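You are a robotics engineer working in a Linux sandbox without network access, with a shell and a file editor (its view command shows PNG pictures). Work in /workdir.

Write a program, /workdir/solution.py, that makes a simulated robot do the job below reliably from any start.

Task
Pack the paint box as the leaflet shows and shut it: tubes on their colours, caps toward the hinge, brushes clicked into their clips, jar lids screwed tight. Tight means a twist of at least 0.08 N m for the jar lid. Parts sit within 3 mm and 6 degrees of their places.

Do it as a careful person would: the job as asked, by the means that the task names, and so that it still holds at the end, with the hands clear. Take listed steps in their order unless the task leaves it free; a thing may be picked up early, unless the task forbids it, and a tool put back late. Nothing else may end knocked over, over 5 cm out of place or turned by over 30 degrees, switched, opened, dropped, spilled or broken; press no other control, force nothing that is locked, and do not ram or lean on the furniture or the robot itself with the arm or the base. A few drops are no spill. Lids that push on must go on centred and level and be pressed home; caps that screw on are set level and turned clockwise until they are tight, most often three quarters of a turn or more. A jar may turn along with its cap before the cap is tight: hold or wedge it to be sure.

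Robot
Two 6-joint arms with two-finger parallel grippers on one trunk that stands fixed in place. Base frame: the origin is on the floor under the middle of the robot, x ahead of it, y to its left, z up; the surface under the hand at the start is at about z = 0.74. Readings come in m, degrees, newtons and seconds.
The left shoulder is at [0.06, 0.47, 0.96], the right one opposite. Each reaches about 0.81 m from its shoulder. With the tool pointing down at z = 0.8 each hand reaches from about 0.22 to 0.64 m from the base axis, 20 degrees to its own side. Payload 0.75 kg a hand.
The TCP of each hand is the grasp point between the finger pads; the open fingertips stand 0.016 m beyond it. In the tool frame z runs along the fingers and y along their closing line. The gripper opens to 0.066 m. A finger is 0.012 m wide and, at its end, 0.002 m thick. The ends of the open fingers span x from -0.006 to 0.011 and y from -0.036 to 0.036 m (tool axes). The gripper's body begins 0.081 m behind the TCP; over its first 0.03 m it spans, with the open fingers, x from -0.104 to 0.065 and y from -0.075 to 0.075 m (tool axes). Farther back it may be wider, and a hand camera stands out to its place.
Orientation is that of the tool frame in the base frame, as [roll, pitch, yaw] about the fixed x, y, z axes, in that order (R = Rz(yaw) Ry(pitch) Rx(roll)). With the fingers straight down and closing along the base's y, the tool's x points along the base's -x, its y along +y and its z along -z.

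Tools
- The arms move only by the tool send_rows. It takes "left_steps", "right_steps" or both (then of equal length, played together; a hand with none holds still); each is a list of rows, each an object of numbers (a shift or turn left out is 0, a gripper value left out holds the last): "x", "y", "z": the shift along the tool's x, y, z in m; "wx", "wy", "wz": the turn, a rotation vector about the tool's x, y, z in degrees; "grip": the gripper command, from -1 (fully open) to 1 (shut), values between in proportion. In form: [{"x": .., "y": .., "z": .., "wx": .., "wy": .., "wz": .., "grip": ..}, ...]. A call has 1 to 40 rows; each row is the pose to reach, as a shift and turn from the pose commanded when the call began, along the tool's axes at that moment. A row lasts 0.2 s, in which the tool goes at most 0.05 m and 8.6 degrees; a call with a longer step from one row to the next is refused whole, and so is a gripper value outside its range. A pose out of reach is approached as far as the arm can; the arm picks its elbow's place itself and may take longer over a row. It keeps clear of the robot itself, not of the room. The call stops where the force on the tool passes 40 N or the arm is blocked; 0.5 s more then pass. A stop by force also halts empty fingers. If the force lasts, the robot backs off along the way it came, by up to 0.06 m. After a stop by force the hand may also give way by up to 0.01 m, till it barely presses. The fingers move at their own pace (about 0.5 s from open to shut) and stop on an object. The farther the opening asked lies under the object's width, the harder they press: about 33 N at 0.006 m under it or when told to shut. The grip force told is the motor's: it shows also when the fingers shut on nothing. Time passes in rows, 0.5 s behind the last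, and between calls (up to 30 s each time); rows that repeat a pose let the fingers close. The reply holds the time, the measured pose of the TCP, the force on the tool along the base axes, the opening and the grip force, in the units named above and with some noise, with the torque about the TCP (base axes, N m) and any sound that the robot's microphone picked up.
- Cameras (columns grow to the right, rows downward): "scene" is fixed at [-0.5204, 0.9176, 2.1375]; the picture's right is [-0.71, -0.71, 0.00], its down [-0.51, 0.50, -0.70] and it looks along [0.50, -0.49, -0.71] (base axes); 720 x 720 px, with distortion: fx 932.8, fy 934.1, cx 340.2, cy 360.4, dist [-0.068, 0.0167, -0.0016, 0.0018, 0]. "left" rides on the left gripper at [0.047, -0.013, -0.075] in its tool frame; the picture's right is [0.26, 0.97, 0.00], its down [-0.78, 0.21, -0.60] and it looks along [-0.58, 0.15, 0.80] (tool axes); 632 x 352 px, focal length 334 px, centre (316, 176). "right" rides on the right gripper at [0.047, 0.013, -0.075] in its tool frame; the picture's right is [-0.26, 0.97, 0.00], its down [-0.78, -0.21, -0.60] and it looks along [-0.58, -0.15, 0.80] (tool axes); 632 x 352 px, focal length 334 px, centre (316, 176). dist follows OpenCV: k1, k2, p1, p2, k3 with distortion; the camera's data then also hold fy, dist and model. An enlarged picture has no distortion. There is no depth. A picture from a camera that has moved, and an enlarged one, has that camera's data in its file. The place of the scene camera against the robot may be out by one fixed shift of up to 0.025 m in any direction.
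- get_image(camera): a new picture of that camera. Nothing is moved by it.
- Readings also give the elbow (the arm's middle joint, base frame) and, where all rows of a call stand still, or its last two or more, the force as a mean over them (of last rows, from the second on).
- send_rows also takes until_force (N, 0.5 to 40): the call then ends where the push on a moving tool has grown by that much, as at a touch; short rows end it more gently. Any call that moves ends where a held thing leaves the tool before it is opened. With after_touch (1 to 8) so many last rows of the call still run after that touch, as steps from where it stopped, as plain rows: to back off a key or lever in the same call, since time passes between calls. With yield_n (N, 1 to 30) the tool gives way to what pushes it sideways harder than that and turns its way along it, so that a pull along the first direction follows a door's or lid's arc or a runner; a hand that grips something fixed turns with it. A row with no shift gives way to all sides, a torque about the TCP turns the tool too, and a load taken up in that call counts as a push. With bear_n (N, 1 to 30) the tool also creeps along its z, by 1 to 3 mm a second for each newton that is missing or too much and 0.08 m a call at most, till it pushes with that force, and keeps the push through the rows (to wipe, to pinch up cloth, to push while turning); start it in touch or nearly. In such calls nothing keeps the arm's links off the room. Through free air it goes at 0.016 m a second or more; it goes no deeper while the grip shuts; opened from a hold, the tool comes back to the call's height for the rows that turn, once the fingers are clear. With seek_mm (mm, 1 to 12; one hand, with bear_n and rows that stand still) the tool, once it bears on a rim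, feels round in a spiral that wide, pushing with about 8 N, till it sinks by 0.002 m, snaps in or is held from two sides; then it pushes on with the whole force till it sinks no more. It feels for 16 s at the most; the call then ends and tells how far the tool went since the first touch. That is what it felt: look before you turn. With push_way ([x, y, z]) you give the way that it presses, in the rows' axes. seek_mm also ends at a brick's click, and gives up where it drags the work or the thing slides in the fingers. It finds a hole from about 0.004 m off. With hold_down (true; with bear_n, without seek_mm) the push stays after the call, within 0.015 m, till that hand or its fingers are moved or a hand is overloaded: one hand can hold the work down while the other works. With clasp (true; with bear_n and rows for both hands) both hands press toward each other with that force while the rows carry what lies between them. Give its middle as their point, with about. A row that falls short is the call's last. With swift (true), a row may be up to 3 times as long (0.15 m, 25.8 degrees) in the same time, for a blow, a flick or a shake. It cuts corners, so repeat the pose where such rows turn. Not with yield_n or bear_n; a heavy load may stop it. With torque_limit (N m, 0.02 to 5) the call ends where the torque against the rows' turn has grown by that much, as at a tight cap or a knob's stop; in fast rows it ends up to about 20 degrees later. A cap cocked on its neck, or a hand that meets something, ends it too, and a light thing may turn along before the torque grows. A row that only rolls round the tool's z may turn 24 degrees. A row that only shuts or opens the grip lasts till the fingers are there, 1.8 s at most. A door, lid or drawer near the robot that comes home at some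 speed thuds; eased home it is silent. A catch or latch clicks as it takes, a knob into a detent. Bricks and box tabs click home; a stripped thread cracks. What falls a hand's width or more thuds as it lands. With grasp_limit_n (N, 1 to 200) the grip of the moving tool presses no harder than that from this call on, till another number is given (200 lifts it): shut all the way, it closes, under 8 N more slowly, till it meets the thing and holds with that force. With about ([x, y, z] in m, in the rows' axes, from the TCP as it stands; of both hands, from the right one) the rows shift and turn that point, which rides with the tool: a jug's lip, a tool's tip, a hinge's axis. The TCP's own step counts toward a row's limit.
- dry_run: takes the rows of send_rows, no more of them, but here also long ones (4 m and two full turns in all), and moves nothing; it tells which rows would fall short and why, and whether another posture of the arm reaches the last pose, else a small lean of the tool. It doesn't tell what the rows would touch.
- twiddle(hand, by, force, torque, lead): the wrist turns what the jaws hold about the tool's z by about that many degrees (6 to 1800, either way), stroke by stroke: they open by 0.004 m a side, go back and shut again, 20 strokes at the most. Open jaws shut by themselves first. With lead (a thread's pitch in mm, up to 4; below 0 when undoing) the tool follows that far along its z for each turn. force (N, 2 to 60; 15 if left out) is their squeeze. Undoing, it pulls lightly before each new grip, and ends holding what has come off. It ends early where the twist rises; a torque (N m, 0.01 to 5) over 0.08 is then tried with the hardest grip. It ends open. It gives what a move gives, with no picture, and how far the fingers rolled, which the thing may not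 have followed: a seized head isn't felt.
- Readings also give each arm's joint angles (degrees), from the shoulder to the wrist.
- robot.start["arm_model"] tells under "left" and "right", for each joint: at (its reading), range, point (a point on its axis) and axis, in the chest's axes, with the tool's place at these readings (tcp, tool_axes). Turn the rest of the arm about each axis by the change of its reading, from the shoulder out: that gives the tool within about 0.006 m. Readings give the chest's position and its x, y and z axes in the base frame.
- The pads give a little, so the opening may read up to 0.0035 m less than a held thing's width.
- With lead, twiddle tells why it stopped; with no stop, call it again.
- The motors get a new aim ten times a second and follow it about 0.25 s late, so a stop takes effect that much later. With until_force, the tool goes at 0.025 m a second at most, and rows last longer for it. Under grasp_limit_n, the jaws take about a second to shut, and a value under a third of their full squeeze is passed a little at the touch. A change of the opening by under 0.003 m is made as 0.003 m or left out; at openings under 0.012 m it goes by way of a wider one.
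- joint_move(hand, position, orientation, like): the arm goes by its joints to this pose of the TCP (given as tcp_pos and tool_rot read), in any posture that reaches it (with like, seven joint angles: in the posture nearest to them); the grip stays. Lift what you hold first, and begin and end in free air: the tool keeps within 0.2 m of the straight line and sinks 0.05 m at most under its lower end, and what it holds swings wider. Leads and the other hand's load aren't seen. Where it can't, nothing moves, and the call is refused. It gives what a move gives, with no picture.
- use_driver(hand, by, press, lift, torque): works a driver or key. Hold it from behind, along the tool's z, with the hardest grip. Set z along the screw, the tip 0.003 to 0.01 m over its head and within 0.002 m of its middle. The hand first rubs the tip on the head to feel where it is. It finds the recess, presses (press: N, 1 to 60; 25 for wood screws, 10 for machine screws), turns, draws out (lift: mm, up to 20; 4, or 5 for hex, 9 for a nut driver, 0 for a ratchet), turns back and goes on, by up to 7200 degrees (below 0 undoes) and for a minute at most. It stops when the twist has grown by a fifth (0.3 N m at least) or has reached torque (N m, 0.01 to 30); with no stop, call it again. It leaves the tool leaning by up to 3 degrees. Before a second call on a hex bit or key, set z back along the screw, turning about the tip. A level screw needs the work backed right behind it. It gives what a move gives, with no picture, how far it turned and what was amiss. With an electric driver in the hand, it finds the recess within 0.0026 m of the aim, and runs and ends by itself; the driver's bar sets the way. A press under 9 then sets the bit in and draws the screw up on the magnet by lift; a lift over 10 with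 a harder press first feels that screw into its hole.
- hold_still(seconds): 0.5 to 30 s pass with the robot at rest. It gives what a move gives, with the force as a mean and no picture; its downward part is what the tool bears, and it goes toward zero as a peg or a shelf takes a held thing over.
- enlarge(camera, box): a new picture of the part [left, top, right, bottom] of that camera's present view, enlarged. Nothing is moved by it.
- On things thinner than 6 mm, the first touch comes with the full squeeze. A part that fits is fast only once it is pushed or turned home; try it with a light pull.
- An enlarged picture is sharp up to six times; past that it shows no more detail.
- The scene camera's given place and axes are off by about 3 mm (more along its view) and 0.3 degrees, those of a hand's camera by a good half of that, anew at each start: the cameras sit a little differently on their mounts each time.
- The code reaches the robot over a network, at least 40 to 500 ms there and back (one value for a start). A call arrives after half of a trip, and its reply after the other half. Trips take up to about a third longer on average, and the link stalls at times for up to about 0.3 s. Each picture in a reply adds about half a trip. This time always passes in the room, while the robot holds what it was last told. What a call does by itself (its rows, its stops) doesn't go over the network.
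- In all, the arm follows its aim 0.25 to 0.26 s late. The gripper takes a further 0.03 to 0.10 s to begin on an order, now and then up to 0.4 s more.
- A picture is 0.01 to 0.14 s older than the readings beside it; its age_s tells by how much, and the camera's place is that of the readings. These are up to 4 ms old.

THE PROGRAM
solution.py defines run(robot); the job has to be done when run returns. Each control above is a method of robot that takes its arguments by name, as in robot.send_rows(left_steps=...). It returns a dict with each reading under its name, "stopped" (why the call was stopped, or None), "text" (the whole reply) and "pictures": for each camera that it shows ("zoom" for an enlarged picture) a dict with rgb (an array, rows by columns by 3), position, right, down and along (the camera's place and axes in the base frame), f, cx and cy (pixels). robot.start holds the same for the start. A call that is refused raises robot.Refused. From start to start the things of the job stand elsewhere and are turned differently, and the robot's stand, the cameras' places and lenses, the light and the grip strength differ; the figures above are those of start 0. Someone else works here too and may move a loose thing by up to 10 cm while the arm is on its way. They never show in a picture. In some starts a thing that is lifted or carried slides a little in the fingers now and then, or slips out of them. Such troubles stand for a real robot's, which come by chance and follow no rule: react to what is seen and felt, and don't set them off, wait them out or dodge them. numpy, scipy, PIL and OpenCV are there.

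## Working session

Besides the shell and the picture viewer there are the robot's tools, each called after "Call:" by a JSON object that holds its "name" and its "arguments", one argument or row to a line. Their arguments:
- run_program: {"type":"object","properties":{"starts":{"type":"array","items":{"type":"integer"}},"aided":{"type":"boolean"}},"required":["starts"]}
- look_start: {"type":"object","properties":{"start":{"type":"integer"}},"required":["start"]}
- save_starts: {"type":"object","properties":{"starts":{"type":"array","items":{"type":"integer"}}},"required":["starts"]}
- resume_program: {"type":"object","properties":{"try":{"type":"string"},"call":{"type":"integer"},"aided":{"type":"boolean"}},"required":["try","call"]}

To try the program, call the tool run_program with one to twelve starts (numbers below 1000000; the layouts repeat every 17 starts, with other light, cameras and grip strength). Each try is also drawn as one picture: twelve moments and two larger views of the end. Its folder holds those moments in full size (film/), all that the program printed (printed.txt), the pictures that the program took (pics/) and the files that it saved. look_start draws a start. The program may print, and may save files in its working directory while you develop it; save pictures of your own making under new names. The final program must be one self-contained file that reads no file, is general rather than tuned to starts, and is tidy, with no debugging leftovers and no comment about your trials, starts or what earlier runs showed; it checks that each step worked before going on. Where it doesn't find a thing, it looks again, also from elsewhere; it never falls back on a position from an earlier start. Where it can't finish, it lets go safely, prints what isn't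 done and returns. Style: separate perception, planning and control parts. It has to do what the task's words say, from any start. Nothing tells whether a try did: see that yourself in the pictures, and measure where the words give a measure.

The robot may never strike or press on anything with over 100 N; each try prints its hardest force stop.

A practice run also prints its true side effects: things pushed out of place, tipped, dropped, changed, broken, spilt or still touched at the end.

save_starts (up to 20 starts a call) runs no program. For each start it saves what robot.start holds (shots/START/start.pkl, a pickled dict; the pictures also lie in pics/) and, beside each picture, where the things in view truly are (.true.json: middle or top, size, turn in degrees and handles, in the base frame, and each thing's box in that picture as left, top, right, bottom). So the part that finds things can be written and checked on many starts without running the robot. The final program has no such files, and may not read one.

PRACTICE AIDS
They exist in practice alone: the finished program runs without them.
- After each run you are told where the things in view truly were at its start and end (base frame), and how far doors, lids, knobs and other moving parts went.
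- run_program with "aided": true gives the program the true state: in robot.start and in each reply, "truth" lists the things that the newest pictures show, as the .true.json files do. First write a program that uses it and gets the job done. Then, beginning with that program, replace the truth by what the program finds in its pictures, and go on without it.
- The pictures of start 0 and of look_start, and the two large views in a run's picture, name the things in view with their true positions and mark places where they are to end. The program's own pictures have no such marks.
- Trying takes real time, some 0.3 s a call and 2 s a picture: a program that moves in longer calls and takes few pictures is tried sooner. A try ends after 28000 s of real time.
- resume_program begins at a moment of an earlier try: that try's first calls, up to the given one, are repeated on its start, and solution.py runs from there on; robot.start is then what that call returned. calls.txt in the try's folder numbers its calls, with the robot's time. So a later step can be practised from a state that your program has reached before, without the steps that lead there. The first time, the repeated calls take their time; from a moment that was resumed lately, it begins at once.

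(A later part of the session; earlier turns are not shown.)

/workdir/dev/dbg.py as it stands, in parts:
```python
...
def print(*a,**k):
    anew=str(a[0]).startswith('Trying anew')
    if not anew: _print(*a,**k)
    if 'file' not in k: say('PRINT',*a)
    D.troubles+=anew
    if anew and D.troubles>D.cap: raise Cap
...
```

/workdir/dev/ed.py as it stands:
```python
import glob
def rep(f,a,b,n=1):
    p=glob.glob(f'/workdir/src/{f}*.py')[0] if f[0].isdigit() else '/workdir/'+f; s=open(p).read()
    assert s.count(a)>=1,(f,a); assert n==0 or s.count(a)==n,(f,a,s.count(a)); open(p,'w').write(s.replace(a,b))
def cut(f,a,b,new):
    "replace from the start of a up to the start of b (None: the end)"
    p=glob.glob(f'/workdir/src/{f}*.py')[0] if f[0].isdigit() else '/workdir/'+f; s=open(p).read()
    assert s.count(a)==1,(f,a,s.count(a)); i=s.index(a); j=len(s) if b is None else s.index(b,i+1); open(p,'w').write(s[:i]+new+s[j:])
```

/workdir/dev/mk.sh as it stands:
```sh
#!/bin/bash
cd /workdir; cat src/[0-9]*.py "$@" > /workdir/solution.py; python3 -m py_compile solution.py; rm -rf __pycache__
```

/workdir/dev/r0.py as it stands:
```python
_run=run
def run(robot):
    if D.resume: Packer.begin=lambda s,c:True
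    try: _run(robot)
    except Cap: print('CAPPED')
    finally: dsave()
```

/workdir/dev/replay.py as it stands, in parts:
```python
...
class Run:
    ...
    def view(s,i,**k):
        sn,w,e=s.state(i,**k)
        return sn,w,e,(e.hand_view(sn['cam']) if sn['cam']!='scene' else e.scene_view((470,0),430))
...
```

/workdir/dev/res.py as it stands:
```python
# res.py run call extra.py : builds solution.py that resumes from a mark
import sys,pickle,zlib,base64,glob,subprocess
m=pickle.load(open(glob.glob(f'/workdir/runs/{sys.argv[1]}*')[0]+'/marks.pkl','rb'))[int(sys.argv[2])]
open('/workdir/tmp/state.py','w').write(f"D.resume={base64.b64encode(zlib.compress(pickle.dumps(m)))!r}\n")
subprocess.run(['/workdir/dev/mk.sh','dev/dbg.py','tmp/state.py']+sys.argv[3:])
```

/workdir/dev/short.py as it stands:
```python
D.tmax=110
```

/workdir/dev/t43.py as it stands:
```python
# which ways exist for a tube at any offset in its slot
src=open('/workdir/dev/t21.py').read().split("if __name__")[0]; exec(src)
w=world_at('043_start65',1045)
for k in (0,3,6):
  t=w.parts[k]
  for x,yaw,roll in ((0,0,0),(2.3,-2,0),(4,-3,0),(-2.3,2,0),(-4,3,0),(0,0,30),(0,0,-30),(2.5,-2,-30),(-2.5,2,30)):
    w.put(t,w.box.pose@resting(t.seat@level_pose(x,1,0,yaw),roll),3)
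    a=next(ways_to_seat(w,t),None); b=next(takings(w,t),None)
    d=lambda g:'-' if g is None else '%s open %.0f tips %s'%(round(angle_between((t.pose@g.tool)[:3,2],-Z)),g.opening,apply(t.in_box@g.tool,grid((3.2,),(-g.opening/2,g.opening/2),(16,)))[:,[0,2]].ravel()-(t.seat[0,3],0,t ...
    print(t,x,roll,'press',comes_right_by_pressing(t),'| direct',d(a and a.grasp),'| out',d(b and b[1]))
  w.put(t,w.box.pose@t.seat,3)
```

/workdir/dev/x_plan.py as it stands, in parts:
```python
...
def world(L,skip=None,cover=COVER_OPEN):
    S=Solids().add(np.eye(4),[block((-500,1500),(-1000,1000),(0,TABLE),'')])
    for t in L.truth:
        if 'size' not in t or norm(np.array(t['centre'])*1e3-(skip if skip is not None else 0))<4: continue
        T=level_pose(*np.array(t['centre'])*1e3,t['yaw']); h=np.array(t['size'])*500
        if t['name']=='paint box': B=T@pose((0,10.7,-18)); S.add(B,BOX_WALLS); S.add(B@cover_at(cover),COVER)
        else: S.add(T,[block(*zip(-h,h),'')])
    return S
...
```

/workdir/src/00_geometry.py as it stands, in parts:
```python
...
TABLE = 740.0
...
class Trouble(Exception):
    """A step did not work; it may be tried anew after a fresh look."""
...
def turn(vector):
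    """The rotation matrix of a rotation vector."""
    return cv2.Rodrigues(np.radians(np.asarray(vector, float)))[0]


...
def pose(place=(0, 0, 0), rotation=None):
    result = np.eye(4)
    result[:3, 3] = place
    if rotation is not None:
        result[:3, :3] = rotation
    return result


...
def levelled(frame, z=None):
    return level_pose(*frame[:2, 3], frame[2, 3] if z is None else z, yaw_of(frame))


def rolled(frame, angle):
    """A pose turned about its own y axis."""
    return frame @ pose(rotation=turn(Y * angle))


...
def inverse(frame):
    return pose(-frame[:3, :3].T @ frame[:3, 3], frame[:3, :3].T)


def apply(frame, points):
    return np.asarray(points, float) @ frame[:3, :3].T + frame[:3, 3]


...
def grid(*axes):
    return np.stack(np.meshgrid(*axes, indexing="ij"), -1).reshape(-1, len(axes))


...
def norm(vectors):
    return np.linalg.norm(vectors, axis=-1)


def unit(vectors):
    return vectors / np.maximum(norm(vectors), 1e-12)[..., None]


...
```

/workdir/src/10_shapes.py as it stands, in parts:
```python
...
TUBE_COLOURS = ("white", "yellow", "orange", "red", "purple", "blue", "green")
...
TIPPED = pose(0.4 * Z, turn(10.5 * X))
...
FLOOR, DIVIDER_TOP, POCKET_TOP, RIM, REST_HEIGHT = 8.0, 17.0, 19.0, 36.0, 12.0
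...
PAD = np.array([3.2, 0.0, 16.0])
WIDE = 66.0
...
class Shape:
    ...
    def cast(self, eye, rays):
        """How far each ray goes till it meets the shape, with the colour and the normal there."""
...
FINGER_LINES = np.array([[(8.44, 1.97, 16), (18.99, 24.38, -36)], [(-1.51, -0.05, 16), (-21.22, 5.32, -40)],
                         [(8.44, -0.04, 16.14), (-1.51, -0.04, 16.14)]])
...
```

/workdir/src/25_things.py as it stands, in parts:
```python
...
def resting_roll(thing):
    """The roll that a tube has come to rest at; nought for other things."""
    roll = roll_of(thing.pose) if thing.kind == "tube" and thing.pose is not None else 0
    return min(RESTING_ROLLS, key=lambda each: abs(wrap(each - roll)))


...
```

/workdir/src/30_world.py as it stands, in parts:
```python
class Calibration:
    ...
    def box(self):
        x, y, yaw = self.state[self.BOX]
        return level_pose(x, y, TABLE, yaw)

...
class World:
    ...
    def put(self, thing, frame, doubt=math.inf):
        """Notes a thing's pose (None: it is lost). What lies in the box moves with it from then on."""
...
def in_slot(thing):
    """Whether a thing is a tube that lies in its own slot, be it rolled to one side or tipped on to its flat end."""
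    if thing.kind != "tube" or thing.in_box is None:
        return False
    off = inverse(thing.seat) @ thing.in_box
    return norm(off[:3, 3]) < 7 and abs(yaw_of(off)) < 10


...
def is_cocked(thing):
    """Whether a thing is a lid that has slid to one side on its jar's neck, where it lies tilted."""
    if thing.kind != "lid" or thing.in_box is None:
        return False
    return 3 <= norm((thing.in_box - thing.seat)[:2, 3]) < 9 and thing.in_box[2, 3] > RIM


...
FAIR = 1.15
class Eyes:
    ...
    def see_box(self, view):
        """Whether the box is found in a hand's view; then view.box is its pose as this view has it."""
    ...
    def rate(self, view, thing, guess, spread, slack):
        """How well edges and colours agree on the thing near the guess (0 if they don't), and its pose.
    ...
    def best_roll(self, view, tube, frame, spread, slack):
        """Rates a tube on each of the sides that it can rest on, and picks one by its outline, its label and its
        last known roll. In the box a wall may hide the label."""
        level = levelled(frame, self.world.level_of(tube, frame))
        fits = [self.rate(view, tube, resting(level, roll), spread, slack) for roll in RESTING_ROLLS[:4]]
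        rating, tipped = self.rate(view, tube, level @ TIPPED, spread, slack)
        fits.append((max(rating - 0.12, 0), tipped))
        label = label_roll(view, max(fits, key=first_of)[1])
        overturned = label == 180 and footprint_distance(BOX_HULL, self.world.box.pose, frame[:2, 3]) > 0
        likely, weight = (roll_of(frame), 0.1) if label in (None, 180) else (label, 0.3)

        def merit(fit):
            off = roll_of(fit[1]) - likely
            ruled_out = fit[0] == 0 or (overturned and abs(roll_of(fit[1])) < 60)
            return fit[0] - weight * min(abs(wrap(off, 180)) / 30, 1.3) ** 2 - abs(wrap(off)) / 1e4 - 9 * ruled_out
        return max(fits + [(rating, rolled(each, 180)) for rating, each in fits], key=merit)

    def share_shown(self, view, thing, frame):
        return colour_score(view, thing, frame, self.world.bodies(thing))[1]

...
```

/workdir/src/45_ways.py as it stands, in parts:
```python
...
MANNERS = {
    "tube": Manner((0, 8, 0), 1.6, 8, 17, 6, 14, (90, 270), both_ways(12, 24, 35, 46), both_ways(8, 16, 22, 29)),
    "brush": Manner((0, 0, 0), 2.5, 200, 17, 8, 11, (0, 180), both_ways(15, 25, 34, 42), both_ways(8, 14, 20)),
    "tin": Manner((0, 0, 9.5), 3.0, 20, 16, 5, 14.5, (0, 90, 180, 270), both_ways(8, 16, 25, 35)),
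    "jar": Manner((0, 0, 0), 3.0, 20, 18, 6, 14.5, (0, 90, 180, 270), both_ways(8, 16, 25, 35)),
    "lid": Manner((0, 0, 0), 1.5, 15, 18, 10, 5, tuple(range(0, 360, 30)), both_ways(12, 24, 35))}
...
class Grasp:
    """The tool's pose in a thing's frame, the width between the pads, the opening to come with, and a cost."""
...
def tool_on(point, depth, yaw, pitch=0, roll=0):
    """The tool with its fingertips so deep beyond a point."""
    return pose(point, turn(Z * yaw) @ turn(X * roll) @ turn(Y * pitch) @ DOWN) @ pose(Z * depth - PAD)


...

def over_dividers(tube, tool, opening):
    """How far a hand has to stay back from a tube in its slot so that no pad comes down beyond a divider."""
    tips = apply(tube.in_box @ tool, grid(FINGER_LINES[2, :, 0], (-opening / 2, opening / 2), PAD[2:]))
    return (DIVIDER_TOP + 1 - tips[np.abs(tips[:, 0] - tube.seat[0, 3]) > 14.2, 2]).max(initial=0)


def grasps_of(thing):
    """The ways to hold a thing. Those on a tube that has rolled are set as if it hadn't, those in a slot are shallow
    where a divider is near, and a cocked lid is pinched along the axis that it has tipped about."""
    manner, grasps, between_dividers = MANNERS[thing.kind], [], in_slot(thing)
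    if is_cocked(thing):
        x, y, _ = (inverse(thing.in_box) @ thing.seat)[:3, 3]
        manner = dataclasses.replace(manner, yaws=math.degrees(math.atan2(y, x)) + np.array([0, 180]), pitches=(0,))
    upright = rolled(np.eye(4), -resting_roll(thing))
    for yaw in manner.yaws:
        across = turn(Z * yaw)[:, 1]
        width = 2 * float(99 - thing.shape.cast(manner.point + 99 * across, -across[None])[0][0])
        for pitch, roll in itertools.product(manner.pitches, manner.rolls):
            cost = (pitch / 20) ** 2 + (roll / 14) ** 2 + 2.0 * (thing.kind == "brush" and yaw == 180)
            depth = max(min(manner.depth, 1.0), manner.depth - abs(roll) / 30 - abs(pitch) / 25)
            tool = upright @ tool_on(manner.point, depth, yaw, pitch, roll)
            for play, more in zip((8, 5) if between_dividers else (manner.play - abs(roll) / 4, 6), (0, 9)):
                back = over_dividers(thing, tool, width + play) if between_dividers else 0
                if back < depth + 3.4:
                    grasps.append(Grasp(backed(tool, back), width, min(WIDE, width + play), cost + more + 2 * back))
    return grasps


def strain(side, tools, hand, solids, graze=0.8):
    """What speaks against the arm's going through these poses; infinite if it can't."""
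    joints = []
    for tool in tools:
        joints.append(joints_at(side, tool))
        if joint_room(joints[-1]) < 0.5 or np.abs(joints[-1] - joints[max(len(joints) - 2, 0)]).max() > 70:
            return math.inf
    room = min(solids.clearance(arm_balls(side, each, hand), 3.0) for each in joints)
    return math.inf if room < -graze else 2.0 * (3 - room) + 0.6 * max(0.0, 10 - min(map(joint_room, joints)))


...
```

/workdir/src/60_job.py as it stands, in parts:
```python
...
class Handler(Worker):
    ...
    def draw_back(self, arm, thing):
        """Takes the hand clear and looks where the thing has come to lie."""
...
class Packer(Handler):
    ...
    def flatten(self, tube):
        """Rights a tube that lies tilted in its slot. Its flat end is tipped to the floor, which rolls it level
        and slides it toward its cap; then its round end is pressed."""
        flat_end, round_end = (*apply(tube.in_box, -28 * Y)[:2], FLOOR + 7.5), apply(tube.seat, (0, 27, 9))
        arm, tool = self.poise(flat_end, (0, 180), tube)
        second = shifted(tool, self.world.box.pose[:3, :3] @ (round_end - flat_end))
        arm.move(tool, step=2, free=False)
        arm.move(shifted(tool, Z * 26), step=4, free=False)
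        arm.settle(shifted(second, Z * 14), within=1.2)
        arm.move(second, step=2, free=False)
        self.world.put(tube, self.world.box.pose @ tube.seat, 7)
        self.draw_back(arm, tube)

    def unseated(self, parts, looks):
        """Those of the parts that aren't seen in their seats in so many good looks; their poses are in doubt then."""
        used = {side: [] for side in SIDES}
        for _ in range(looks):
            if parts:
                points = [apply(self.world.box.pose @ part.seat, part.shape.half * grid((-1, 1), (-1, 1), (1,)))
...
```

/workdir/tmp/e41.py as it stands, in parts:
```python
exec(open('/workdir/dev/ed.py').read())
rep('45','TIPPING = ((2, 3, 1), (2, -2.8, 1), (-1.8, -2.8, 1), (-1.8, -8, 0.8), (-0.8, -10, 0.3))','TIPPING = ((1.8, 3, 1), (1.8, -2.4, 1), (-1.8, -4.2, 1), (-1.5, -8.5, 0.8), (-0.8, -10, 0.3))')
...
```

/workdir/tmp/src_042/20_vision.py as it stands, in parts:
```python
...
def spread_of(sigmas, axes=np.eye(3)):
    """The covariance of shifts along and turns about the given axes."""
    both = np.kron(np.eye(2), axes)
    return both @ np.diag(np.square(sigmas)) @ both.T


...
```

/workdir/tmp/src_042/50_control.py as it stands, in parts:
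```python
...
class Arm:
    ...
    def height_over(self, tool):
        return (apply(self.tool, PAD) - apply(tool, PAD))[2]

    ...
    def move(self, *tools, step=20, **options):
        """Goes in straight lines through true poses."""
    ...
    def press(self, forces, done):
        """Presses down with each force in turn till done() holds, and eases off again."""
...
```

```bash
cd /workdir && cat dev/replay.py dev/t41.py; sed -n '/    def rate/,/    def confirm/p' src/30_world.py; sed -n '/    def see(self/,/    def seek(/p' src/30_world.py; sed -n '/^def fit_edges/,/^def /p' src/20_vision.py; python3 dev/pics.py 043_start58 393 395 831 2>&1 | tail -3
```

```text
exec(open('/workdir/dev/base.py').read())
use('10','20','25','30','40','45','50','60')
class FakeLink(Link):
    def __init__(s): pass
    def picture(s,c): return s.pic
    def enlarged(s,c,b): return s.pic
class Run:
    def __init__(s,name):
        s.dir=glob.glob(f'/workdir/runs/{name}')[0]; s.snaps=pickle.load(open(s.dir+'/snaps.pkl','rb'))
        files=sorted(f for f in glob.glob(s.dir+'/pics/*.png') if not os.path.basename(f).startswith('000'))
        files.sort(key=lambda f:int(os.path.basename(f).split('_')[0]))
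        pos=[json.load(open(f[:-4]+'.json'))['position'] for f in files]; k=0
        for sn in s.snaps:
            j=k
            while j<len(files) and norm(np.array(pos[j])-sn['pos'])>2e-4: j+=1
            sn['file']=files[j] if j<len(files) else None
            if j<len(files): k=j+1
    def index(s,n): return [i for i,x in enumerate(s.snaps) if x['n']==n][0]
    def state(s,i,final_cal=False,blank=False):
        sn=s.snaps[i]; link=FakeLink(); link.readings=sn['readings']; link.pic=raw(sn['file']); w=World()
        link.start={'pictures':{'scene':raw((glob.glob(s.dir+'/pics/000_scene.png')+['/workdir/start0/pics/000_scene.png'])[0])}}
        c=w.calibration; c.state,c.spread,c.mount=copy.deepcopy((s.snaps[-1] if final_cal else sn)['cal'])
        for t,(p,d,ib,pk,seat,*_) in zip([w.box,w.rest]+w.parts,sn['things']):
            if not blank or t is w.box: t.pose,t.doubt,t.in_box,t.packed=p,d,ib,pk
        if final_cal: w.put_box(c.box)
        w.cover=sn['cover']; w.edge=sn.get('edge',215); w.mark_clear(np.unpackbits(sn['clear'])[:w.clear.size].reshape(w.clear.shape)>0)
        e=Eyes(link,w); e.scene_shift=np.zeros(3) if sn.get('shift') is None else sn['shift']; return sn,w,e
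    def view(s,i,**k):
        sn,w,e=s.state(i,**k)
        return sn,w,e,(e.hand_view(sn['cam']) if sn['cam']!='scene' else e.scene_view((470,0),430))
def tname(t): return {'tube':t.colour+' paint tube','brush':t.colour+' paint brush','jar':'wax jar','tin':'tack tin','lid':'jar lid','box':'paint box','rest':'-'}[t.kind]
def tru(truth,t,frame=None):
    ts=[tpose(x) for x in truth if x['name']==tname(t)]
    if not ts: return None
    return ts[0] if frame is None else min(ts,key=lambda T:norm(T[:3,3]-frame[:3,3]))
def terr(truth,t,frame):
    T=None if frame is None else tru(truth,t,frame)
    return None if T is None else np.r_[frame[:3,3]-T[:3,3],wrap(yaw_of(frame)-yaw_of(T),t.period)]
def crop(v,im,k,T,r):
    u=(v.project(T[:3,3])+.5)*k; r=int(r*v.focal/norm(T[:3,3]-v.eye)*k); x,y=int(u[0]),int(u[1])
    im=cv2.copyMakeBorder(im,2000,2000,2000,2000,0); return im[2000+y-r:2000+y+r,2000+x-r:2000+x+r]
# re-run see() on recorded tube looks with the present code
exec(open('/workdir/dev/replay.py').read())
import collections
C=collections.Counter()
for name in sys.argv[1:]:
    R=Run(name)
    for i,sn in enumerate(R.snaps):
        if sn['cam']=='scene' or sn['file'] is None or i+1>=len(R.snaps) or sn['n']<40: continue
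        eye=np.array(sn['pos'])*1e3; nx=R.snaps[i+1]['things']; cand=[]
        for k in range(7):
            p0,d0,b0=sn['things'][2+k][:3]; p=nx[2+k][0]; ts=[t for t in sn['truth'] if t['name']==TUBE_COLOURS[k]+' paint tube']
            if p0 is None or not ts or d0>40 or norm(p0[:3,3]-eye)>270 or norm(p0[:3,3]-np.array(ts[0]['centre'])*1e3)>25: continue
            changed=p is None or not np.array_equal(b0 if b0 is not None else p0, nx[2+k][2] if b0 is not None else p)
            if changed and (p is None or nx[2+k][1]<40): cand.append((k,ts[0],p))
        if not cand: continue
        sn,w,e,v=R.view(i)
        if any(w.tubes[k].in_box is not None for k,*_ in cand): e.see_box(v)
        for k,tr,old in cand:
            t=w.tubes[k]; ok=e.see(v,t); tl=round(tilt_of(t.pose)) if ok else None
            good=ok and abs(tl-tr['tilt'])<8; C[good]+=1
            if not good or tr['tilt']>45: print(name,sn['n'],t,'box' if t.in_box is not None else '','true',tr['tilt'],'now',tl,'roll',round(roll_of(t.pose)),'old',None if old is None else round(tilt_of(old)),'far %.0f'%norm(t.pose[:3,3]-v.eye),'lab',label_roll(v,t.pose),(t.pose[:3,3]-np.array(tr['centre'])*1e3).round(1),flush=True)
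print(C)
    def rates(self, side, joints):
        """The box's pose in the tool frame, and how it changes with the state."""
        def seen(state):
            x, y, yaw = state[self.BOX]
            return inverse(self.tool(side, joints, state)) @ level_pose(x, y, TABLE, yaw)
        now, rates = seen(self.state), np.zeros((6, 33))
        for k in np.r_[self.ARM[side], self.BOX]:
            rates[:, k] = six_of(inverse(now) @ seen(self.state + 0.01 * np.eye(33)[k])) / 0.01
        return now, rates

    def noise(self, side, rates):
        at_tool = rates[:, self.ARM[side]][:, 9:]
        return at_tool @ spread_of([0.35] * 3 + [0.1] * 3) @ at_tool.T

    def box_spread(self, side, joints):
        """The covariance, in the box's axes, of where that hand will see the box."""
        _, rates = self.rates(side, joints)
        return rates @ self.spread @ rates.T + self.noise(side, rates)

    def learn(self, side, joints, fit):
        """Takes in a sight of the box, unless it is at odds with what is known."""
        seen, before = inverse(self.tool(side, joints)) @ fit.pose, self.state
        for _ in range(3):
            expected, rates = self.rates(side, joints)
            surprise = six_of(inverse(expected) @ seen) + rates @ (self.state - before)
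            weight = np.linalg.inv(rates @ self.spread @ rates.T + self.noise(side, rates) + 2 * fit.spread)
            gain = self.spread @ rates.T @ weight
            self.state = before + gain @ surprise
        if surprise @ weight @ surprise > 30:
            self.state = before
            return False
        self.spread = self.spread - gain @ rates @ self.spread
        self.spread = (self.spread + self.spread.T) / 2
        return True


class World:
    """What is known of the table and the things on it."""

    def __init__(self):
        self.calibration = Calibration()
        self.box, self.rest = new_thing("box"), new_thing("rest")
        self.cover = COVER_OPEN
        self.tubes = [new_thing("tube", colour) for colour in TUBE_COLOURS]
        self.brushes = [new_thing("brush", colour) for colour in BRUSH_RADIUS]
        self.tin = new_thing("tin")
        self.jars = [new_thing("jar"), new_thing("jar")]
        self.lids = [new_thing("lid"), new_thing("lid")]
        self.parts = self.tubes + self.brushes + [self.tin] + self.jars + self.lids
        for tube, x in zip(self.tubes, SLOT_X):
            tube.seat = pose((x, -50.8, 17.5))
        for brush, y in zip(self.brushes, CLIP_Y):
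            brush.seat = pose((-27, y, 21 + BRUSH_RADIUS[brush.colour]))
        for part, (x, y, _) in zip(self.jars + [self.tin], POCKETS):
            part.seat = pose((x, y, FLOOR + part.height))
        for lid, (x, y, _) in zip(self.lids, POCKETS):
            lid.seat = pose((x, y, LID_TIGHT + THREAD_LENGTH))
        self.clear = np.zeros(CELLS.shape[:2], bool)
        self.clutter = ~self.clear
        self.edge, self.sightings = 215.0, np.zeros((2, len(CELLS)))
        self.unseen = self.on_table(CELLS).astype(float)

    def on_table(self, points, margin=0.0):
        """Whether points lie over the part of the table that the arms can work on, or within a margin of it."""
        x, y = points[..., 0], points[..., 1]
        return (x > self.edge - margin) & (x < max(730.0, self.edge + 440) + margin) & (np.abs(y) < 620 + margin)

    def note_table(self, shown, bare):
        """The table's near edge is the nearest row of cells in which a good share has shown its colour."""
        self.sightings += np.array([shown, bare])[..., np.abs(CELLS[0, :, 1]) < 600].sum(2)
        rows = ndimage.binary_opening(self.sightings[1] > 0.25 * self.sightings[0] + 10, np.ones(6))
        if rows.any():
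            self.edge = CELLS[rows.argmax(), 0, 0]
        if self.sightings[0, max(rows.argmax() - 5, 0)] > 60:
            self.unseen[CELLS[..., 0] < self.edge + 10] = 0
        self.mark_clear(bare | (footprint_distance(OPEN_BOX, self.box.pose, CELLS) < 50))

    def put_box(self, frame):
        self.box.pose = frame
        for part in self.parts:
            if part.in_box is not None:
                part.pose = frame @ part.in_box

    def put(self, thing, frame, doubt=math.inf):
        """Notes a thing's pose (None: it is lost). What lies in the box moves with it from then on."""
        thing.last = thing.last if thing.pose is None else thing.pose
        thing.pose, thing.doubt, thing.in_box = frame, doubt, None
        thing.packed &= frame is not None
        if frame is not None and (np.abs(apply(inverse(self.box.pose), frame[:3, 3])[:2]) < BOX_HALF).all():
            thing.in_box = inverse(self.box.pose) @ frame
        elif doubt < 15:
            near = footprint_distance(thing.shape, frame, CELLS) < 24
            self.unseen[near] = 0
            self.mark_clear(near)

    def put_in_hand(self, thing, frame):
        thing.pose, thing.doubt, thing.in_box, thing.packed, thing.strokes = frame, math.inf, None, False, 0

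    def mark_clear(self, cells):
        """Clutter is what has never been seen to be bare table or to lie by a known thing."""
        self.clear |= cells
        self.clutter = ndimage.binary_opening(~self.clear & (CELLS[..., 0] > self.edge + 20), np.ones((7, 7)))

    def put_rest(self):
        """The rest lies under the brushes, with the middle one over its middle."""
        frames = np.array([brush.pose for brush in self.brushes if brush.doubt < 15])
        if len(frames) == 3 and all(norm(frames[:, :3, 3] - frames[:, :3, 3].mean(0)) < 45):
            self.put(self.rest, level_pose(*frames[:, :2, 3].mean(0), TABLE, yaw_of(frames.sum(0))), 5)

    def places_beside(self, thing, level):
        """For a brush, the free notches of the rest beside another brush that lies on it."""
        lying = [brush.pose for brush in self.brushes if brush.pose is not None and brush.in_box is None]
        if thing.kind != "brush" or not lying:
            return []
        places = [levelled(lying[0] @ pose(Y * 33.3 * notch), level) for notch in (1, -1, 2, -2)]
        return [place for place in places if all(gap(place, other)[0] > 20 for other in lying)]

    def level_of(self, thing, frame):
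        """The height of a thing's middle by what it lies on at that place; None if it is astray in the box."""
        place = apply(inverse(self.box.pose), frame[:3, 3])
        if (np.abs(place[:2]) < BOX_HALF).all():
            seated = norm((place - thing.seat[:3, 3])[:2]) < 7 and not (thing.kind in POCKETED and tilt_of(frame) > 10)
            lowest = thing.seat[2, 3] - THREAD_LENGTH * (thing.kind == "lid")
            return TABLE + np.clip(place[2], lowest, thing.seat[2, 3]) if seated else None
        on_rest = self.rest.pose is None or footprint_distance(REST, self.rest.pose, frame[:2, 3]) < 0
        return TABLE + thing.height + REST_HEIGHT * (thing.kind == "brush" and on_rest)

    def with_box_at(self, frame):
        """A copy of the world in which the box stands elsewhere, and nothing lies there before it."""
        other = copy.copy(self)
        other.box, other.rest, *other.parts = map(copy.copy, [self.box, self.rest] + self.parts)
        other.put_box(frame)
        for part in other.known(other.rest):
            if part.in_box is None and footprint_distance(BOX, frame, part.pose[:2, 3]) < 25:
                part.pose = None
        return other

    def known(self, *skipped):
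        return [thing for thing in [self.rest] + self.parts if thing.pose is not None and thing not in skipped]

    def twins_of(self, thing):
        return [other for other in self.known(thing) if (other.kind, other.colour) == (thing.kind, thing.colour)]

    def cousins_of(self, thing):
        """The parts that differ from a thing only by their colour."""
        return [other for other in self.parts if other.kind == thing.kind and other.colour != thing.colour]

    def bodies(self, *skipped):
        """The shape and pose of all that is known."""
        bodies = [(thing.shape, thing.pose) for thing in self.known(*skipped)]
        if self.box.pose is not None:
            bodies.append((COVER, self.box.pose @ cover_at(self.cover)))
            if self.box not in skipped:
                bodies.append((BOX, self.box.pose))
        return bodies


MANY_TRIES = 13


def in_seat(thing):
    """Whether a thing has been seen in its seat: with room to spare at first, within bounds after many tries."""
    if thing.in_box is None or thing.doubt > 8:
        return False
    off = inverse(thing.seat) @ thing.in_box
    x, y, z = off[:3, 3]
    if thing.kind == "lid":
        return math.hypot(x, y) < 3 and z < 5
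    distance, angle, tilt = (2.6, 4.5, 6) if thing.tries < MANY_TRIES else (3.2, 6, 181)
    if thing.kind == "tube":
        y = np.clip(y + 0.25, *TUBE_PLAY)
        distance -= 0.5 * (thing.tries < 5 and not thing.packed)
    turned = abs(wrap(yaw_of(off), thing.period))
    return math.hypot(x, y) < distance and z < 3 and turned < angle and tilt_of(off) < tilt


def in_slot(thing):
    """Whether a thing is a tube that lies in its own slot, be it rolled to one side or tipped on to its flat end."""
    if thing.kind != "tube" or thing.in_box is None:
        return False
    off = inverse(thing.seat) @ thing.in_box
    return norm(off[:3, 3]) < 7 and abs(yaw_of(off)) < 10


def comes_right_by_pressing(thing):
    """Whether a thing is a tube that lies tilted in its slot and will be in the middle of it once it is level."""
    if not in_slot(thing):
        return False
    return 4 < tilt_of(thing.in_box) < 45 and abs((thing.in_box - thing.seat)[0, 3] - resting_roll(thing) / 9) < 2.3


def is_cocked(thing):
    """Whether a thing is a lid that has slid to one side on its jar's neck, where it lies tilted."""
    if thing.kind != "lid" or thing.in_box is None:
        return False
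    return 3 <= norm((thing.in_box - thing.seat)[:2, 3]) < 9 and thing.in_box[2, 3] > RIM


def over_jar(world, lid):
    """A lid's pose if it were level on its jar, which has a little play in its pocket."""
    off = np.clip(lid.in_box[:2, 3] - lid.seat[:2, 3], -0.6, 0.6)
    return world.box.pose @ level_pose(*(lid.seat[:2, 3] + off), lid.in_box[2, 3], yaw_of(lid.in_box))


TABLE_MIDDLE, ANYWHERE = level_pose(470, 0, TABLE, 0), (270, 270, 180)
FAIR = 1.15


class Eyes:
    """Takes pictures and keeps the world up to date from them."""

    def __init__(self, link, world):
        self.link, self.world, self.calibration = link, world, world.calibration
        self.masks, self.scene_shift = {}, np.zeros(3)
        self.sighting, self.hands_saw_box = None, False

    def robot_balls(self, side):
        return whole_arm_balls(side, self.link.joints(side), self.link.opening(side))

    def overview(self):
        picture = self.link.start["pictures"]["scene"]
        return View(picture, camera_of(picture))

    def share_hidden(self, side, joints):
        """How much of the table's middle an arm at these joints would hide from the fixed camera."""
        view = self.overview()
        view.hide_balls(whole_arm_balls(side, joints, WIDE))
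        return 1 - view.shows(grid(np.arange(260, 700, 30), np.arange(-210, 280, 30), (TABLE, TABLE + 120))).mean()

    def calibrate_mount(self, side):
        picture = self.link.picture(side)
        mount, agreement = fit_mount(picture, side, self.link.opening(side))
        self.calibration.mount[side] = mount if agreement > 0.5 else MOUNT[side]
        self.masks[side] = View(picture, self.calibration.mount[side])
        self.masks[side].hide_fingers(np.eye(4), WIDE)
        return agreement > 0.8

    def hand_view(self, side):
        tool = self.calibration.tool(side, self.link.joints(side))
        view = View(self.link.picture(side), tool @ self.calibration.mount[side])
        view.side, view.tool = side, tool
        view.hide_fingers(tool, self.link.opening(side))
        view.hide_balls(self.robot_balls(SIDES[side == "left"]))
        view.balance(self.world)
        return view

    def scene_view(self, middle, radius):
        """An enlarged picture, from the fixed camera, of the table round a place."""
        overview = self.overview()
        ring = np.array([turn(Z * angle) @ (radius, 0, z) for angle, z in grid(range(0, 360, 45), (0, 150))])
        pixels = overview.project(ring + (*middle[:2], TABLE))
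        size = min(np.ptp(pixels, axis=0).max(), overview.size.min())
        corner = np.clip((pixels.min(0) + pixels.max(0) - size) / 2, 0, overview.size - size)
        picture = self.link.enlarged("scene", np.r_[corner, corner + size])
        view = View(picture, shifted(camera_of(picture), self.scene_shift))
        for side in SIDES:
            view.hide_balls(self.robot_balls(side))
        view.balance(self.world)
        return view

    def search_box(self, view, frame, reach, sigmas):
        """The best fit of the box within reach (x, y, turn) of a frame. A full turn is searched sector by sector."""
        world, fits = self.world, []
        model = dataclasses.replace(world.box, shape=OPEN_BOX if world.cover else SHUT_BOX)
        for yaw in range(0, 360, 60) if reach[2] == 180 else (0,):
            fit = Fit(frame @ level_pose(0, 0, 0, yaw))
            if any(reach):
                _, guess = match_colours(view, model, fit.pose, (*reach[:2], min(reach[2], 36)), finer=1.5)
                fit = Fit(match_colours(view, model, guess, (19, 19, 13), finer=0.5)[1])
            for _ in range(1 + any(reach)):
                contents = [(part.shape, fit.pose @ part.in_box) for part in world.parts if part.in_box is not None]
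                fit = fit_edges(view, model.shape, fit.pose, spread_of(sigmas), contents, (12, 12, 5))
            fits.append(fit)
        return max(fits, key=lambda fit: fit.support * (fit.count > 60))

    def spot_box(self, guess):
        """The box's pose as the fixed camera has it, sought ever farther from the guess; None if it isn't seen."""
        searches, view = [(TABLE_MIDDLE, 430, ANYWHERE)], None
        if guess is not None:
            searches[:0] = [(guess, 300, (0, 0, 0)), (guess, 300, (125, 125, 36))]
        for frame, radius, reach in searches:
            if view is None or radius > 300:
                view = self.scene_view(frame[:3, 3], radius)
            fit = self.search_box(view, frame, reach, (15, 15, 1, 0.4, 0.4, 5))
            stands = not any(reach) and is_near(frame, fit.pose, 4, 1.3)
            if fit.support > (0.55 if stands else 0.7) and fit.count > 60:
                return levelled(fit.pose, TABLE)
        return None

    def seek_box(self, view):
        """Whether the box is found anywhere in a hand's view; its place is only roughly known then."""
        fit = self.search_box(view, TABLE_MIDDLE, ANYWHERE, (25, 25, 20, 3, 3, 6))
        if fit.support < 0.66 or fit.count <= 60:
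            return False
        self.calibration.put_box(fit.pose, 30, 5)
        self.world.put_box(self.calibration.box)
        self.world.mark_clear(footprint_distance(OPEN_BOX, fit.pose, CELLS) < 0)
        return True

    def find_box(self, side=None, guess=None):
        """Checks the box's place with the fixed camera, and tells whether it has been moved. Where an arm hides it,
        the hand of the given side looks instead; with a guess, that hand is taken to hold the box.

        While the box stays put, the fixed camera's pose is shifted till it has the box where the hands have it.
        """
        world = self.world
        frame = self.spot_box(world.box.pose if guess is None else guess)
        if frame is None:
            before, self.sighting = world.box.pose, None
            found = side and (self.see_box(self.hand_view(side)) if guess is None else self.follow_box(side, guess))
            if not found:
                raise Trouble("the box is not to be seen")
            return not is_near(before, world.box.pose, 4, 1.3)
        known = [each for each in (self.sighting, world.box.pose) if each is not None]
        moved = not any(is_near(each, frame, 4, 1.3) for each in known)
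        if moved:
            self.calibration.put_box(frame, *((3, 0.7) if self.scene_shift.any() else (18, 1.5)))
            world.put_box(self.calibration.box)
            world.mark_clear(footprint_distance(OPEN_BOX, frame, CELLS) < 20)
            self.sighting = frame
        elif self.hands_saw_box:
            shift = world.box.pose[:3, 3] - frame[:3, 3]
            self.scene_shift, self.sighting = self.scene_shift + shift, shifted(frame, shift)
        self.hands_saw_box = False
        return moved

    def follow_box(self, side, guess):
        """Whether the hand that holds the box finds it in its own view, turned about the fingertips from the guess."""
        view, world = self.hand_view(side), self.world
        tips, spread, fits = apply(view.tool, PAD), spread_of((6, 6, 2, 1, 1, 4)), []
        for angle in range(-21, 22, 6):
            frame = level_pose(*tips, angle) @ pose(-tips) @ guess
            others = world.with_box_at(frame)
            fits.append(fit_edges(view, BOX, frame, spread, others.bodies(others.box), (8, 8, 3)))
        fit = max(fits, key=lambda fit: fit.support * (fit.count >= 50))
        if fit.support < 0.66 or fit.count < 50:
            return False
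        self.calibration.put_box(fit.pose, 3, 0.7)
        world.put_box(self.calibration.box)
        return True

    def see_cover(self, view):
        """Whether the view tells if the box's lid is open or down: when it is down, nothing but wood shows there."""
        world = self.world
        pixels = view.index(view.project(apply(world.box.pose, grid(range(-120, 121, 6), range(-90, 1, 6), (60,)))))
        shown = view.free[pixels] > 0
        if shown.mean() > 0.4:
            world.cover = COVER_OPEN * ((view.likeness()[COLOUR["wood"]][pixels][shown] > 0.5).mean() < 0.92)
        return shown.mean() > 0.4

    def see_box(self, view):
        """Whether the box is found in a hand's view; then view.box is its pose as this view has it."""
        world, calibration, joints = self.world, self.calibration, self.link.joints(view.side)
        spread, guess = calibration.box_spread(view.side, joints), calibration.box
        reach = 3 * np.sqrt(np.diag(spread))[[0, 1, 5]]
        if max(reach[:2]) > 12 or reach[2] > 5:
            others = [(part.shape, part.pose) for part in world.known() if part.in_box is None]
            _, guess = match_colours(view, world.box, guess, reach, others)
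            _, guess = match_colours(view, world.box, guess, (12.1, 12.1, 8.1), others, 1 / 3)
        fit = fit_edges(view, BOX, guess, 3 * spread + spread_of((1.5, 1.5, 0.5, 0.15, 0.15, 0.4)),
                        world.bodies(world.box), np.clip(reach, (2.5, 2.5, 1), (9, 9, 4)))
        if fit.support < 0.66 or fit.count < 50:
            return False
        if not calibration.learn(view.side, joints, fit):
            calibration.loosen_box(10, 3)
            if not calibration.learn(view.side, joints, fit):
                return False
        world.put_box(calibration.box)
        self.hands_saw_box = True
        tool = calibration.tool(view.side, joints)
        view.box = tool @ inverse(view.tool) @ fit.pose
        view.tool, view.camera = tool, tool @ calibration.mount[view.side]
        return True

    def rate(self, view, thing, guess, spread, slack):
        """How well edges and colours agree on the thing near the guess (0 if they don't), and its pose.
        Spread and slack count along level axes."""
        others, lean = self.world.bodies(thing), inverse(levelled(guess)) @ guess
        fit = fit_edges(view, thing.shape.turned(lean[:3, :3]), levelled(guess), spread, others, slack)
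        fit.pose = fit.pose @ lean
        score, share = colour_score(view, thing, fit.pose, others)
        rival_scores = (colour_score(view, other, fit.pose, others)[0] for other in self.world.cousins_of(thing))
        good = (fit.count >= 14 and share > 0.3 and fit.support > 0.6 and score > 0.25
                and all(gap(twin.pose, fit.pose)[0] > 20 for twin in self.world.twins_of(thing))
                and all(rival < score for rival in rival_scores))
        return (fit.support + score + 0.25 * min(share - 0.8, 0)) * good, fit.pose

    def confirm(self, view, thing, guess, spread, slack):
    def see(self, view, thing):
        """Whether the thing is found at or near its known pose, which is then brought up to date."""
        guess, level = thing.pose, self.world.level_of(thing, thing.pose)
        turns = 8 if thing.period > 1 else 0.1
        if level is None:
            spread = spread_of((8, 8, 2, 3, 3, turns))
        else:
            rise = 1.5 if thing.kind == "lid" and thing.in_box is not None else 0.1
            guess = resting(levelled(guess, level), resting_roll(thing))
            spread = spread_of((8, 8, rise, 0.2, 0.2, turns))
        slack = np.array([5, 5, 5 * (thing.period > 1)])
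        rating, frame = self.confirm(view, thing, guess, spread, slack)
        if rating < FAIR or thing.doubt >= 8:
            reach = 14 + 1.5 * min(thing.doubt, 30)
            _, found = match_colours(view, thing, levelled(guess), (reach, reach, 16), self.world.bodies(thing))
            guess, slack = found @ inverse(levelled(guess)) @ guess, slack + 4 * Y * (thing.kind == "tube")
            rating, frame = max(self.confirm(view, thing, guess, spread, slack), (rating, frame), key=first_of)
        if rating >= FAIR:
            self.world.put(thing, frame, self.doubt_in(view, thing, frame))
        return rating >= FAIR

    def seek(self, view, thing):
def fit_edges(view, shape, guess, spread, others=(), slack=None):
    """Fits a shape's edges. The spread is the covariance of the guess, in the shape's own axes."""
    frame, others, prior = guess, list(others), np.linalg.inv(spread)
    outline = outline_of(view, shape, frame, others)
    if slack is not None and len(outline.points) >= 8:
        frame = best_shift(view, frame, outline, slack)
    for reach, afresh in ((7, slack is not None), (4, False), (3, True), (2, False)):
        if afresh:
            outline = outline_of(view, shape, frame, others)
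        if len(outline.points) < 8:
            return Fit(guess)
        pixels = view.project(apply(frame, outline.points))
        offsets, strength = strongest(*edge_profiles(view, pixels, outline.across, outline.contrast, reach), reach)
        found = pixels + outline.across * offsets[:, None]
        trust = np.clip((strength - 2) / 6, 0, 1) * min(1.0, 150 / len(pixels)) / 1.5
        for _ in range(4):
            miss = ((found - view.project(apply(frame, outline.points))) * outline.across).sum(1)
            rates = firm_rates(view, frame, outline)
            weighted = rates.T * trust / (1 + (miss / (0.35 * reach)) ** 2)
            weight = weighted @ rates
            pull = weighted @ miss - prior @ six_of(inverse(guess) @ frame)
            frame = frame @ motion(np.linalg.solve(weight + prior, pull))
    agree = (np.abs(miss) < 1.6) & (strength > 3)
    return Fit(frame, agree.sum() / max((agree | outline.sure).sum(), 1), len(miss), np.linalg.inv(weight + prior))


def fit_mount(picture, side, opening):
```

View /workdir/tmp/a.png

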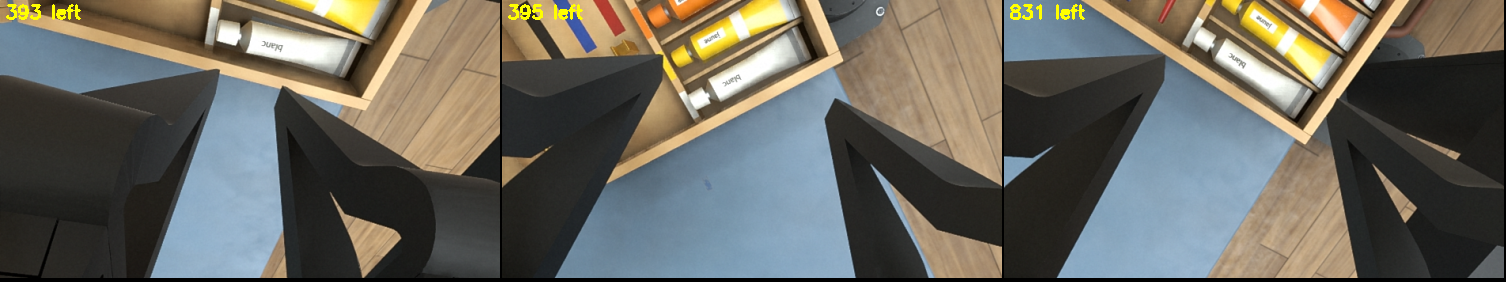

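```bash
cd /workdir && cat > dev/t44.py <<'E'
# flat against tipped for tubes in their slots
exec(open('/workdir/dev/replay.py').read())
out=[]
for name in sys.argv[2:]:
    R=Run(name); cnt=0
    for i,sn in enumerate(R.snaps):
        if sn['cam']=='scene' or sn['file'] is None or sn['n']<40: continue
        eye=np.array(sn['pos'])*1e3; cand=[]
        for k in range(7):
            p0,d0,b0=sn['things'][2+k][:3]; ts=[t for t in sn['truth'] if t['name']==TUBE_COLOURS[k]+' paint tube']
            if p0 is None or b0 is None or not ts or d0>40 or norm(p0[:3,3]-eye)>280 or ts[0]['tilt']>13: continue
            if ts[0]['tilt']>3 or (i+k)%int(sys.argv[1])==0: cand.append((k,ts[0]))
        if not cand or any(0 for _ in ()): continue
        sn,w,e,v=R.view(i)
        if sn['readings'][sn['cam']+'_grip_width']<.024 or not e.see_box(v): continue
        for k,tr in cand:
            t=w.tubes[k]; level=levelled(t.pose,TABLE+17.5); sl=np.array([5,5,5])
            if e.share_shown(v,t,level)<.5: continue
            sp=spread_of((8,8,.1,.2,.2,8)); a,fa=e.rate(v,t,level,sp,sl); b,fb=e.rate(v,t,level@TIPPED,sp,sl)
            if max(a,b)<FAIR: continue
            c,fc=e.rate(v,t,level@pose(.2*Z,turn(5*X)),spread_of((8,8,.3,5,.2,8)),sl)
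            d=unit(apply(inverse(level),v.eye)); pitch=math.degrees(math.asin(fc[2,1]))
            print(name,sn['n'],k,tr['tilt'],'%.2f %.2f %.2f pitch %.1f'%(a,b,c,pitch),'far %.0f'%norm(v.eye-level[:3,3]),'%.2f %.2f %.2f'%tuple(d),flush=True)
E
(python3 dev/t44.py 9 043_start58 042_start50 042_start38 > tmp/tip1.txt &  python3 dev/t44.py 5 043_start53 043_start55 043_start60 > tmp/tip2.txt; wait); cat tmp/tip1.txt tmp/tip2.txt > tmp/tip.txt; wc -l tmp/tip.txt; awk '$4>3' tmp/tip.txt | head -50; awk '$4<=3 && ($9>3.5 || $6-$5>0.03)' tmp/tip.txt | head -50
```

```text
90 tmp/tip.txt
043_start58 395 0 11 1.53 1.56 1.55 pitch 4.3 far 209 -0.00 -0.01 1.00
043_start58 831 0 9 1.50 1.56 1.57 pitch 7.5 far 211 -0.01 -0.00 1.00
042_start50 162 0 6 1.47 0.00 1.50 pitch 3.2 far 110 0.11 0.50 0.86
042_start50 165 0 6 1.67 1.53 1.66 pitch 6.3 far 175 0.17 0.31 0.93
042_start50 167 0 6 1.75 1.49 1.74 pitch -0.2 far 179 -0.01 0.00 1.00
042_start50 169 0 6 1.75 1.44 1.74 pitch -0.5 far 210 -0.01 -0.00 1.00
042_start50 171 0 6 1.72 1.48 1.74 pitch 0.7 far 212 -0.00 0.00 1.00
042_start50 173 0 6 1.70 1.48 1.71 pitch -1.0 far 164 0.34 -0.22 0.91
042_start50 175 0 6 1.68 1.36 1.67 pitch -0.3 far 124 0.36 -0.29 0.89
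042_start38 168 0 9 1.61 1.31 1.62 pitch -0.2 far 98 0.38 -0.34 0.86
042_start38 272 0 0 1.45 1.31 1.46 pitch 5.5 far 218 0.67 -0.14 0.73
042_start38 318 4 0 1.66 1.71 1.76 pitch -0.1 far 172 0.34 -0.37 0.87
043_start53 644 3 0 1.37 1.28 1.38 pitch 4.5 far 250 0.77 0.10 0.63
043_start55 156 0 0 1.73 1.47 1.50 pitch 6.4 far 170 0.43 0.10 0.90
043_start55 763 3 0 1.44 1.22 1.44 pitch 3.6 far 250 0.76 0.12 0.64
```

```bash
cd /workdir && awk '$4<=3 {printf "%.2f\n",$6-$5}' tmp/tip.txt | sort -n | tail -12 | tr '\n' ' '; python3 - <<'E'
exec(open('dev/ed.py').read())
rep('30','''        rating, tipped = self.rate(view, tube, level @ TIPPED, spread, slack)
        fits.append((max(rating - 0.12, 0), tipped))
''','''        rating, tipped = self.rate(view, tube, level @ TIPPED, spread, slack)
        fits.append((max(rating - 0.12 * (not in_slot(tube)), 0), tipped))
''')
cut('45','def over_dividers(','def strain(','''def misses_dividers(tube, grasp):
    """Whether no pad of a grasp on a tube in its slot comes down on a divider or beyond it."""
    pads = grid(FINGER_LINES[2, :, 0], (-grasp.opening / 2, grasp.opening / 2), PAD[2:])
    x, _, z = apply(tube.in_box @ grasp.tool, pads).T
    return ((np.abs(x - tube.seat[0, 3]) < 14.2) | (z > DIVIDER_TOP + 0.8)).all()


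def grasps_of(thing):
    """The ways to hold a thing. Those on a tube that has rolled are set as if it hadn't, those in a slot may be
    shallow, and a cocked lid is pinched along the axis that it has tipped about."""
    manner, grasps, between_dividers = MANNERS[thing.kind], [], in_slot(thing)
    if is_cocked(thing):
        x, y, _ = (inverse(thing.in_box) @ thing.seat)[:3, 3]
        manner = dataclasses.replace(manner, yaws=math.degrees(math.atan2(y, x)) + np.array([0, 180]), pitches=(0,))
    upright = rolled(np.eye(4), -resting_roll(thing))
    for yaw in manner.yaws:
        across = turn(Z * yaw)[:, 1]
        width = 2 * float(99 - thing.shape.cast(manner.point + 99 * across, -across[None])[0][0])
        for pitch, roll in itertools.product(manner.pitches, manner.rolls):
            cost = (pitch / 20) ** 2 + (roll / 14) ** 2 + 2.0 * (thing.kind == "brush" and yaw == 180)
            depth = max(min(manner.depth, 1.0), manner.depth - abs(roll) / 30 - abs(pitch) / 25)
            plays = (8, 5) if between_dividers else (manner.play - abs(roll) / 4, 6)
            for (play, more), back in itertools.product(zip(plays, (0, 9)), (0, 2.2, 4.2) if between_dividers else (0,)):
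                tool = upright @ tool_on(manner.point, depth - back, yaw, pitch, roll)
                grasps.append(Grasp(tool, width, min(WIDE, width + play), cost + more + 2.5 * back))
    return [grasp for grasp in grasps if not between_dividers or misses_dividers(thing, grasp)]


''')
rep('45','''            for (play, more), back in itertools.product(zip(plays, (0, 9)), (0, 2.2, 4.2) if between_dividers else (0,)):
''','''            for (play, more), back in itertools.product(zip(plays, (0, 9)), backs):
''')
rep('45','''    upright = rolled(np.eye(4), -resting_roll(thing))
    for yaw''','''    upright, backs = rolled(np.eye(4), -resting_roll(thing)), (0, 2.2, 4.2) if between_dividers else (0,)
    for yaw''')
rep('60','''        and slides it toward its cap; then its round end is pressed."""''','''        and slides it toward its cap; then its round end is pressed, since the cap may have caught on the rail."""''')
rep('60','''        arm.move(second, step=2, free=False)
        self.world.put(tube, self.world.box.pose @ tube.seat, 7)
        self.draw_back(arm, tube)
''','''        arm.move(second, step=2, free=False)
        arm.press((3, 6), lambda: arm.height_over(second) < 0.5)
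        is_level = arm.height_over(second) < 3.5
        self.world.put(tube, self.world.box.pose @ tube.seat, 7)
        self.draw_back(arm, tube)
        if not is_level:
            self.world.put(tube, levelled(tube.pose) @ TIPPED, 7)
            raise Trouble(f"the {tube} is wedged in its slot")
''')
E
dev/mk.sh; python3 dev/t43.py | head -9;  echo "D.tmax=130" > dev/short.py && python3 dev/res.py 043_start65 214 dev/short.py dev/r0.py
```

```text
-0.21 -0.20 -0.20 -0.19 -0.19 -0.18 -0.15 -0.14 -0.14 -0.09 -0.09 0.05 white tube 0 0 press False | direct 16 open 27 tips [ 13.29  14.87 -12.66  22.31] | out 16 open 27 tips [-12.66  22.31  13.29  14.87]
white tube 2.3 0 press False | direct 8 open 27 tips [ 16.34  18.46 -10.38  22.22] | out 8 open 27 tips [ 16.34  18.46 -10.38  22.22]
white tube 4 0 press False | direct 8 open 24 tips [-7.05 22.01 16.68 18.67] | out 0 open 24 tips [16.4  18.1  -7.56 18.1 ]
white tube -2.3 0 press False | direct 16 open 24 tips [-13.24  23.82   9.81  17.2 ] | out 22 open 24 tips [-13.25  23.11   8.99  14.12]
white tube -4 0 press False | direct - | out 25 open 24 tips [  7.9   15.91 -14.32  24.9 ]
white tube 0 30 press False | direct - | out 16 open 27 tips [-12.66  22.31  13.29  14.87]
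white tube 0 -30 press False | direct - | out 16 open 27 tips [-12.66  22.31  13.29  14.87]
white tube 2.5 -30 press False | direct - | out 8 open 27 tips [ 16.54  18.46 -10.18  22.22]
white tube -2.5 30 press False | direct - | out 22 open 24 tips [-13.45  23.11   8.79  14.12]
```

Call:
{"name": "resume_program", "arguments": {
  "try": "043_start65",
  "call": 214,
  "aided": true
}}

```text
start 65: the program ran to its end; ended at 561 s after 80 calls; force stops 0; side effects: none; picture: runs/047_start65/film.png
truly, at the start (base frame, m): paint box middle [0.523, 0.049, 0.758], turned 9.0 degrees; white paint tube middle [0.433, 0.314, 0.749], turned -47.0 degrees; yellow paint tube middle [0.421, 0.417, 0.749], turned -62.0 degrees; orange paint tube middle [0.548, 0.412, 0.749], turned -2.0 degrees; red paint tube middle [0.318, 0.266, 0.749], turned -91.0 degrees; purple paint tube middle [0.322, 0.394, 0.749], turned -7.0 degrees; blue paint tube middle [0.576, 0.258, 0.749], turned 48.0 degrees; green paint tube middle [0.508, 0.536, 0.749], turned -74.0 degrees; wax jar middle [0.265, -0.326, 0.758], turned 134.0 degrees; wax jar middle [0.655, -0.219, 0.758], turned 136.0 degrees; tack tin middle [0.634, -0.145, 0.759], turned 87.0 degrees; red paint brush middle [0.456, -0.217, 0.756], turned 11.0 degrees; blue paint brush middle [0.443, -0.151, 0.756], turned 11.0 degrees; black paint brush middle [0.45, -0.184, 0.757], turned 11.0 degrees; jar lid middle [0.327, -0.327, 0.745], turned 62.0 degrees; jar lid middle [0.276, -0.207, 0.745], turned 174.0 degrees
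truly, at the end (base frame, m): paint box middle [0.344, 0.067, 0.758], turned -89.0 degrees; white paint tube middle [0.304, 0.188, 0.757], turned -92.0 degrees; yellow paint tube middle [0.302, 0.158, 0.757], turned -90.0 degrees; orange paint tube middle [0.548, 0.412, 0.749], turned -2.0 degrees; red paint tube middle [0.318, 0.266, 0.749], turned -91.0 degrees; purple paint tube middle [0.322, 0.394, 0.749], turned -7.0 degrees; blue paint tube middle [0.593, 0.267, 0.749], turned 41.0 degrees; green paint tube middle [0.508, 0.536, 0.749], turned -74.0 degrees; wax jar middle [0.265, -0.326, 0.758], turned 134.0 degrees; wax jar middle [0.655, -0.219, 0.758], turned 136.0 degrees; tack tin middle [0.432, -0.318, 0.759], turned -90.0 degrees; red paint brush middle [0.456, -0.217, 0.756], turned 11.0 degrees; blue paint brush middle [0.443, -0.151, 0.756], turned 11.0 degrees; black paint brush middle [0.45, -0.184, 0.757], turned 11.0 degrees; jar lid middle [0.327, -0.327, 0.745], turned 62.0 degrees; jar lid middle [0.276, -0.207, 0.745], turned 174.0 degrees
CAPPED
calls 294 pics 24 real 141 cpu 24 sim 561.1
```

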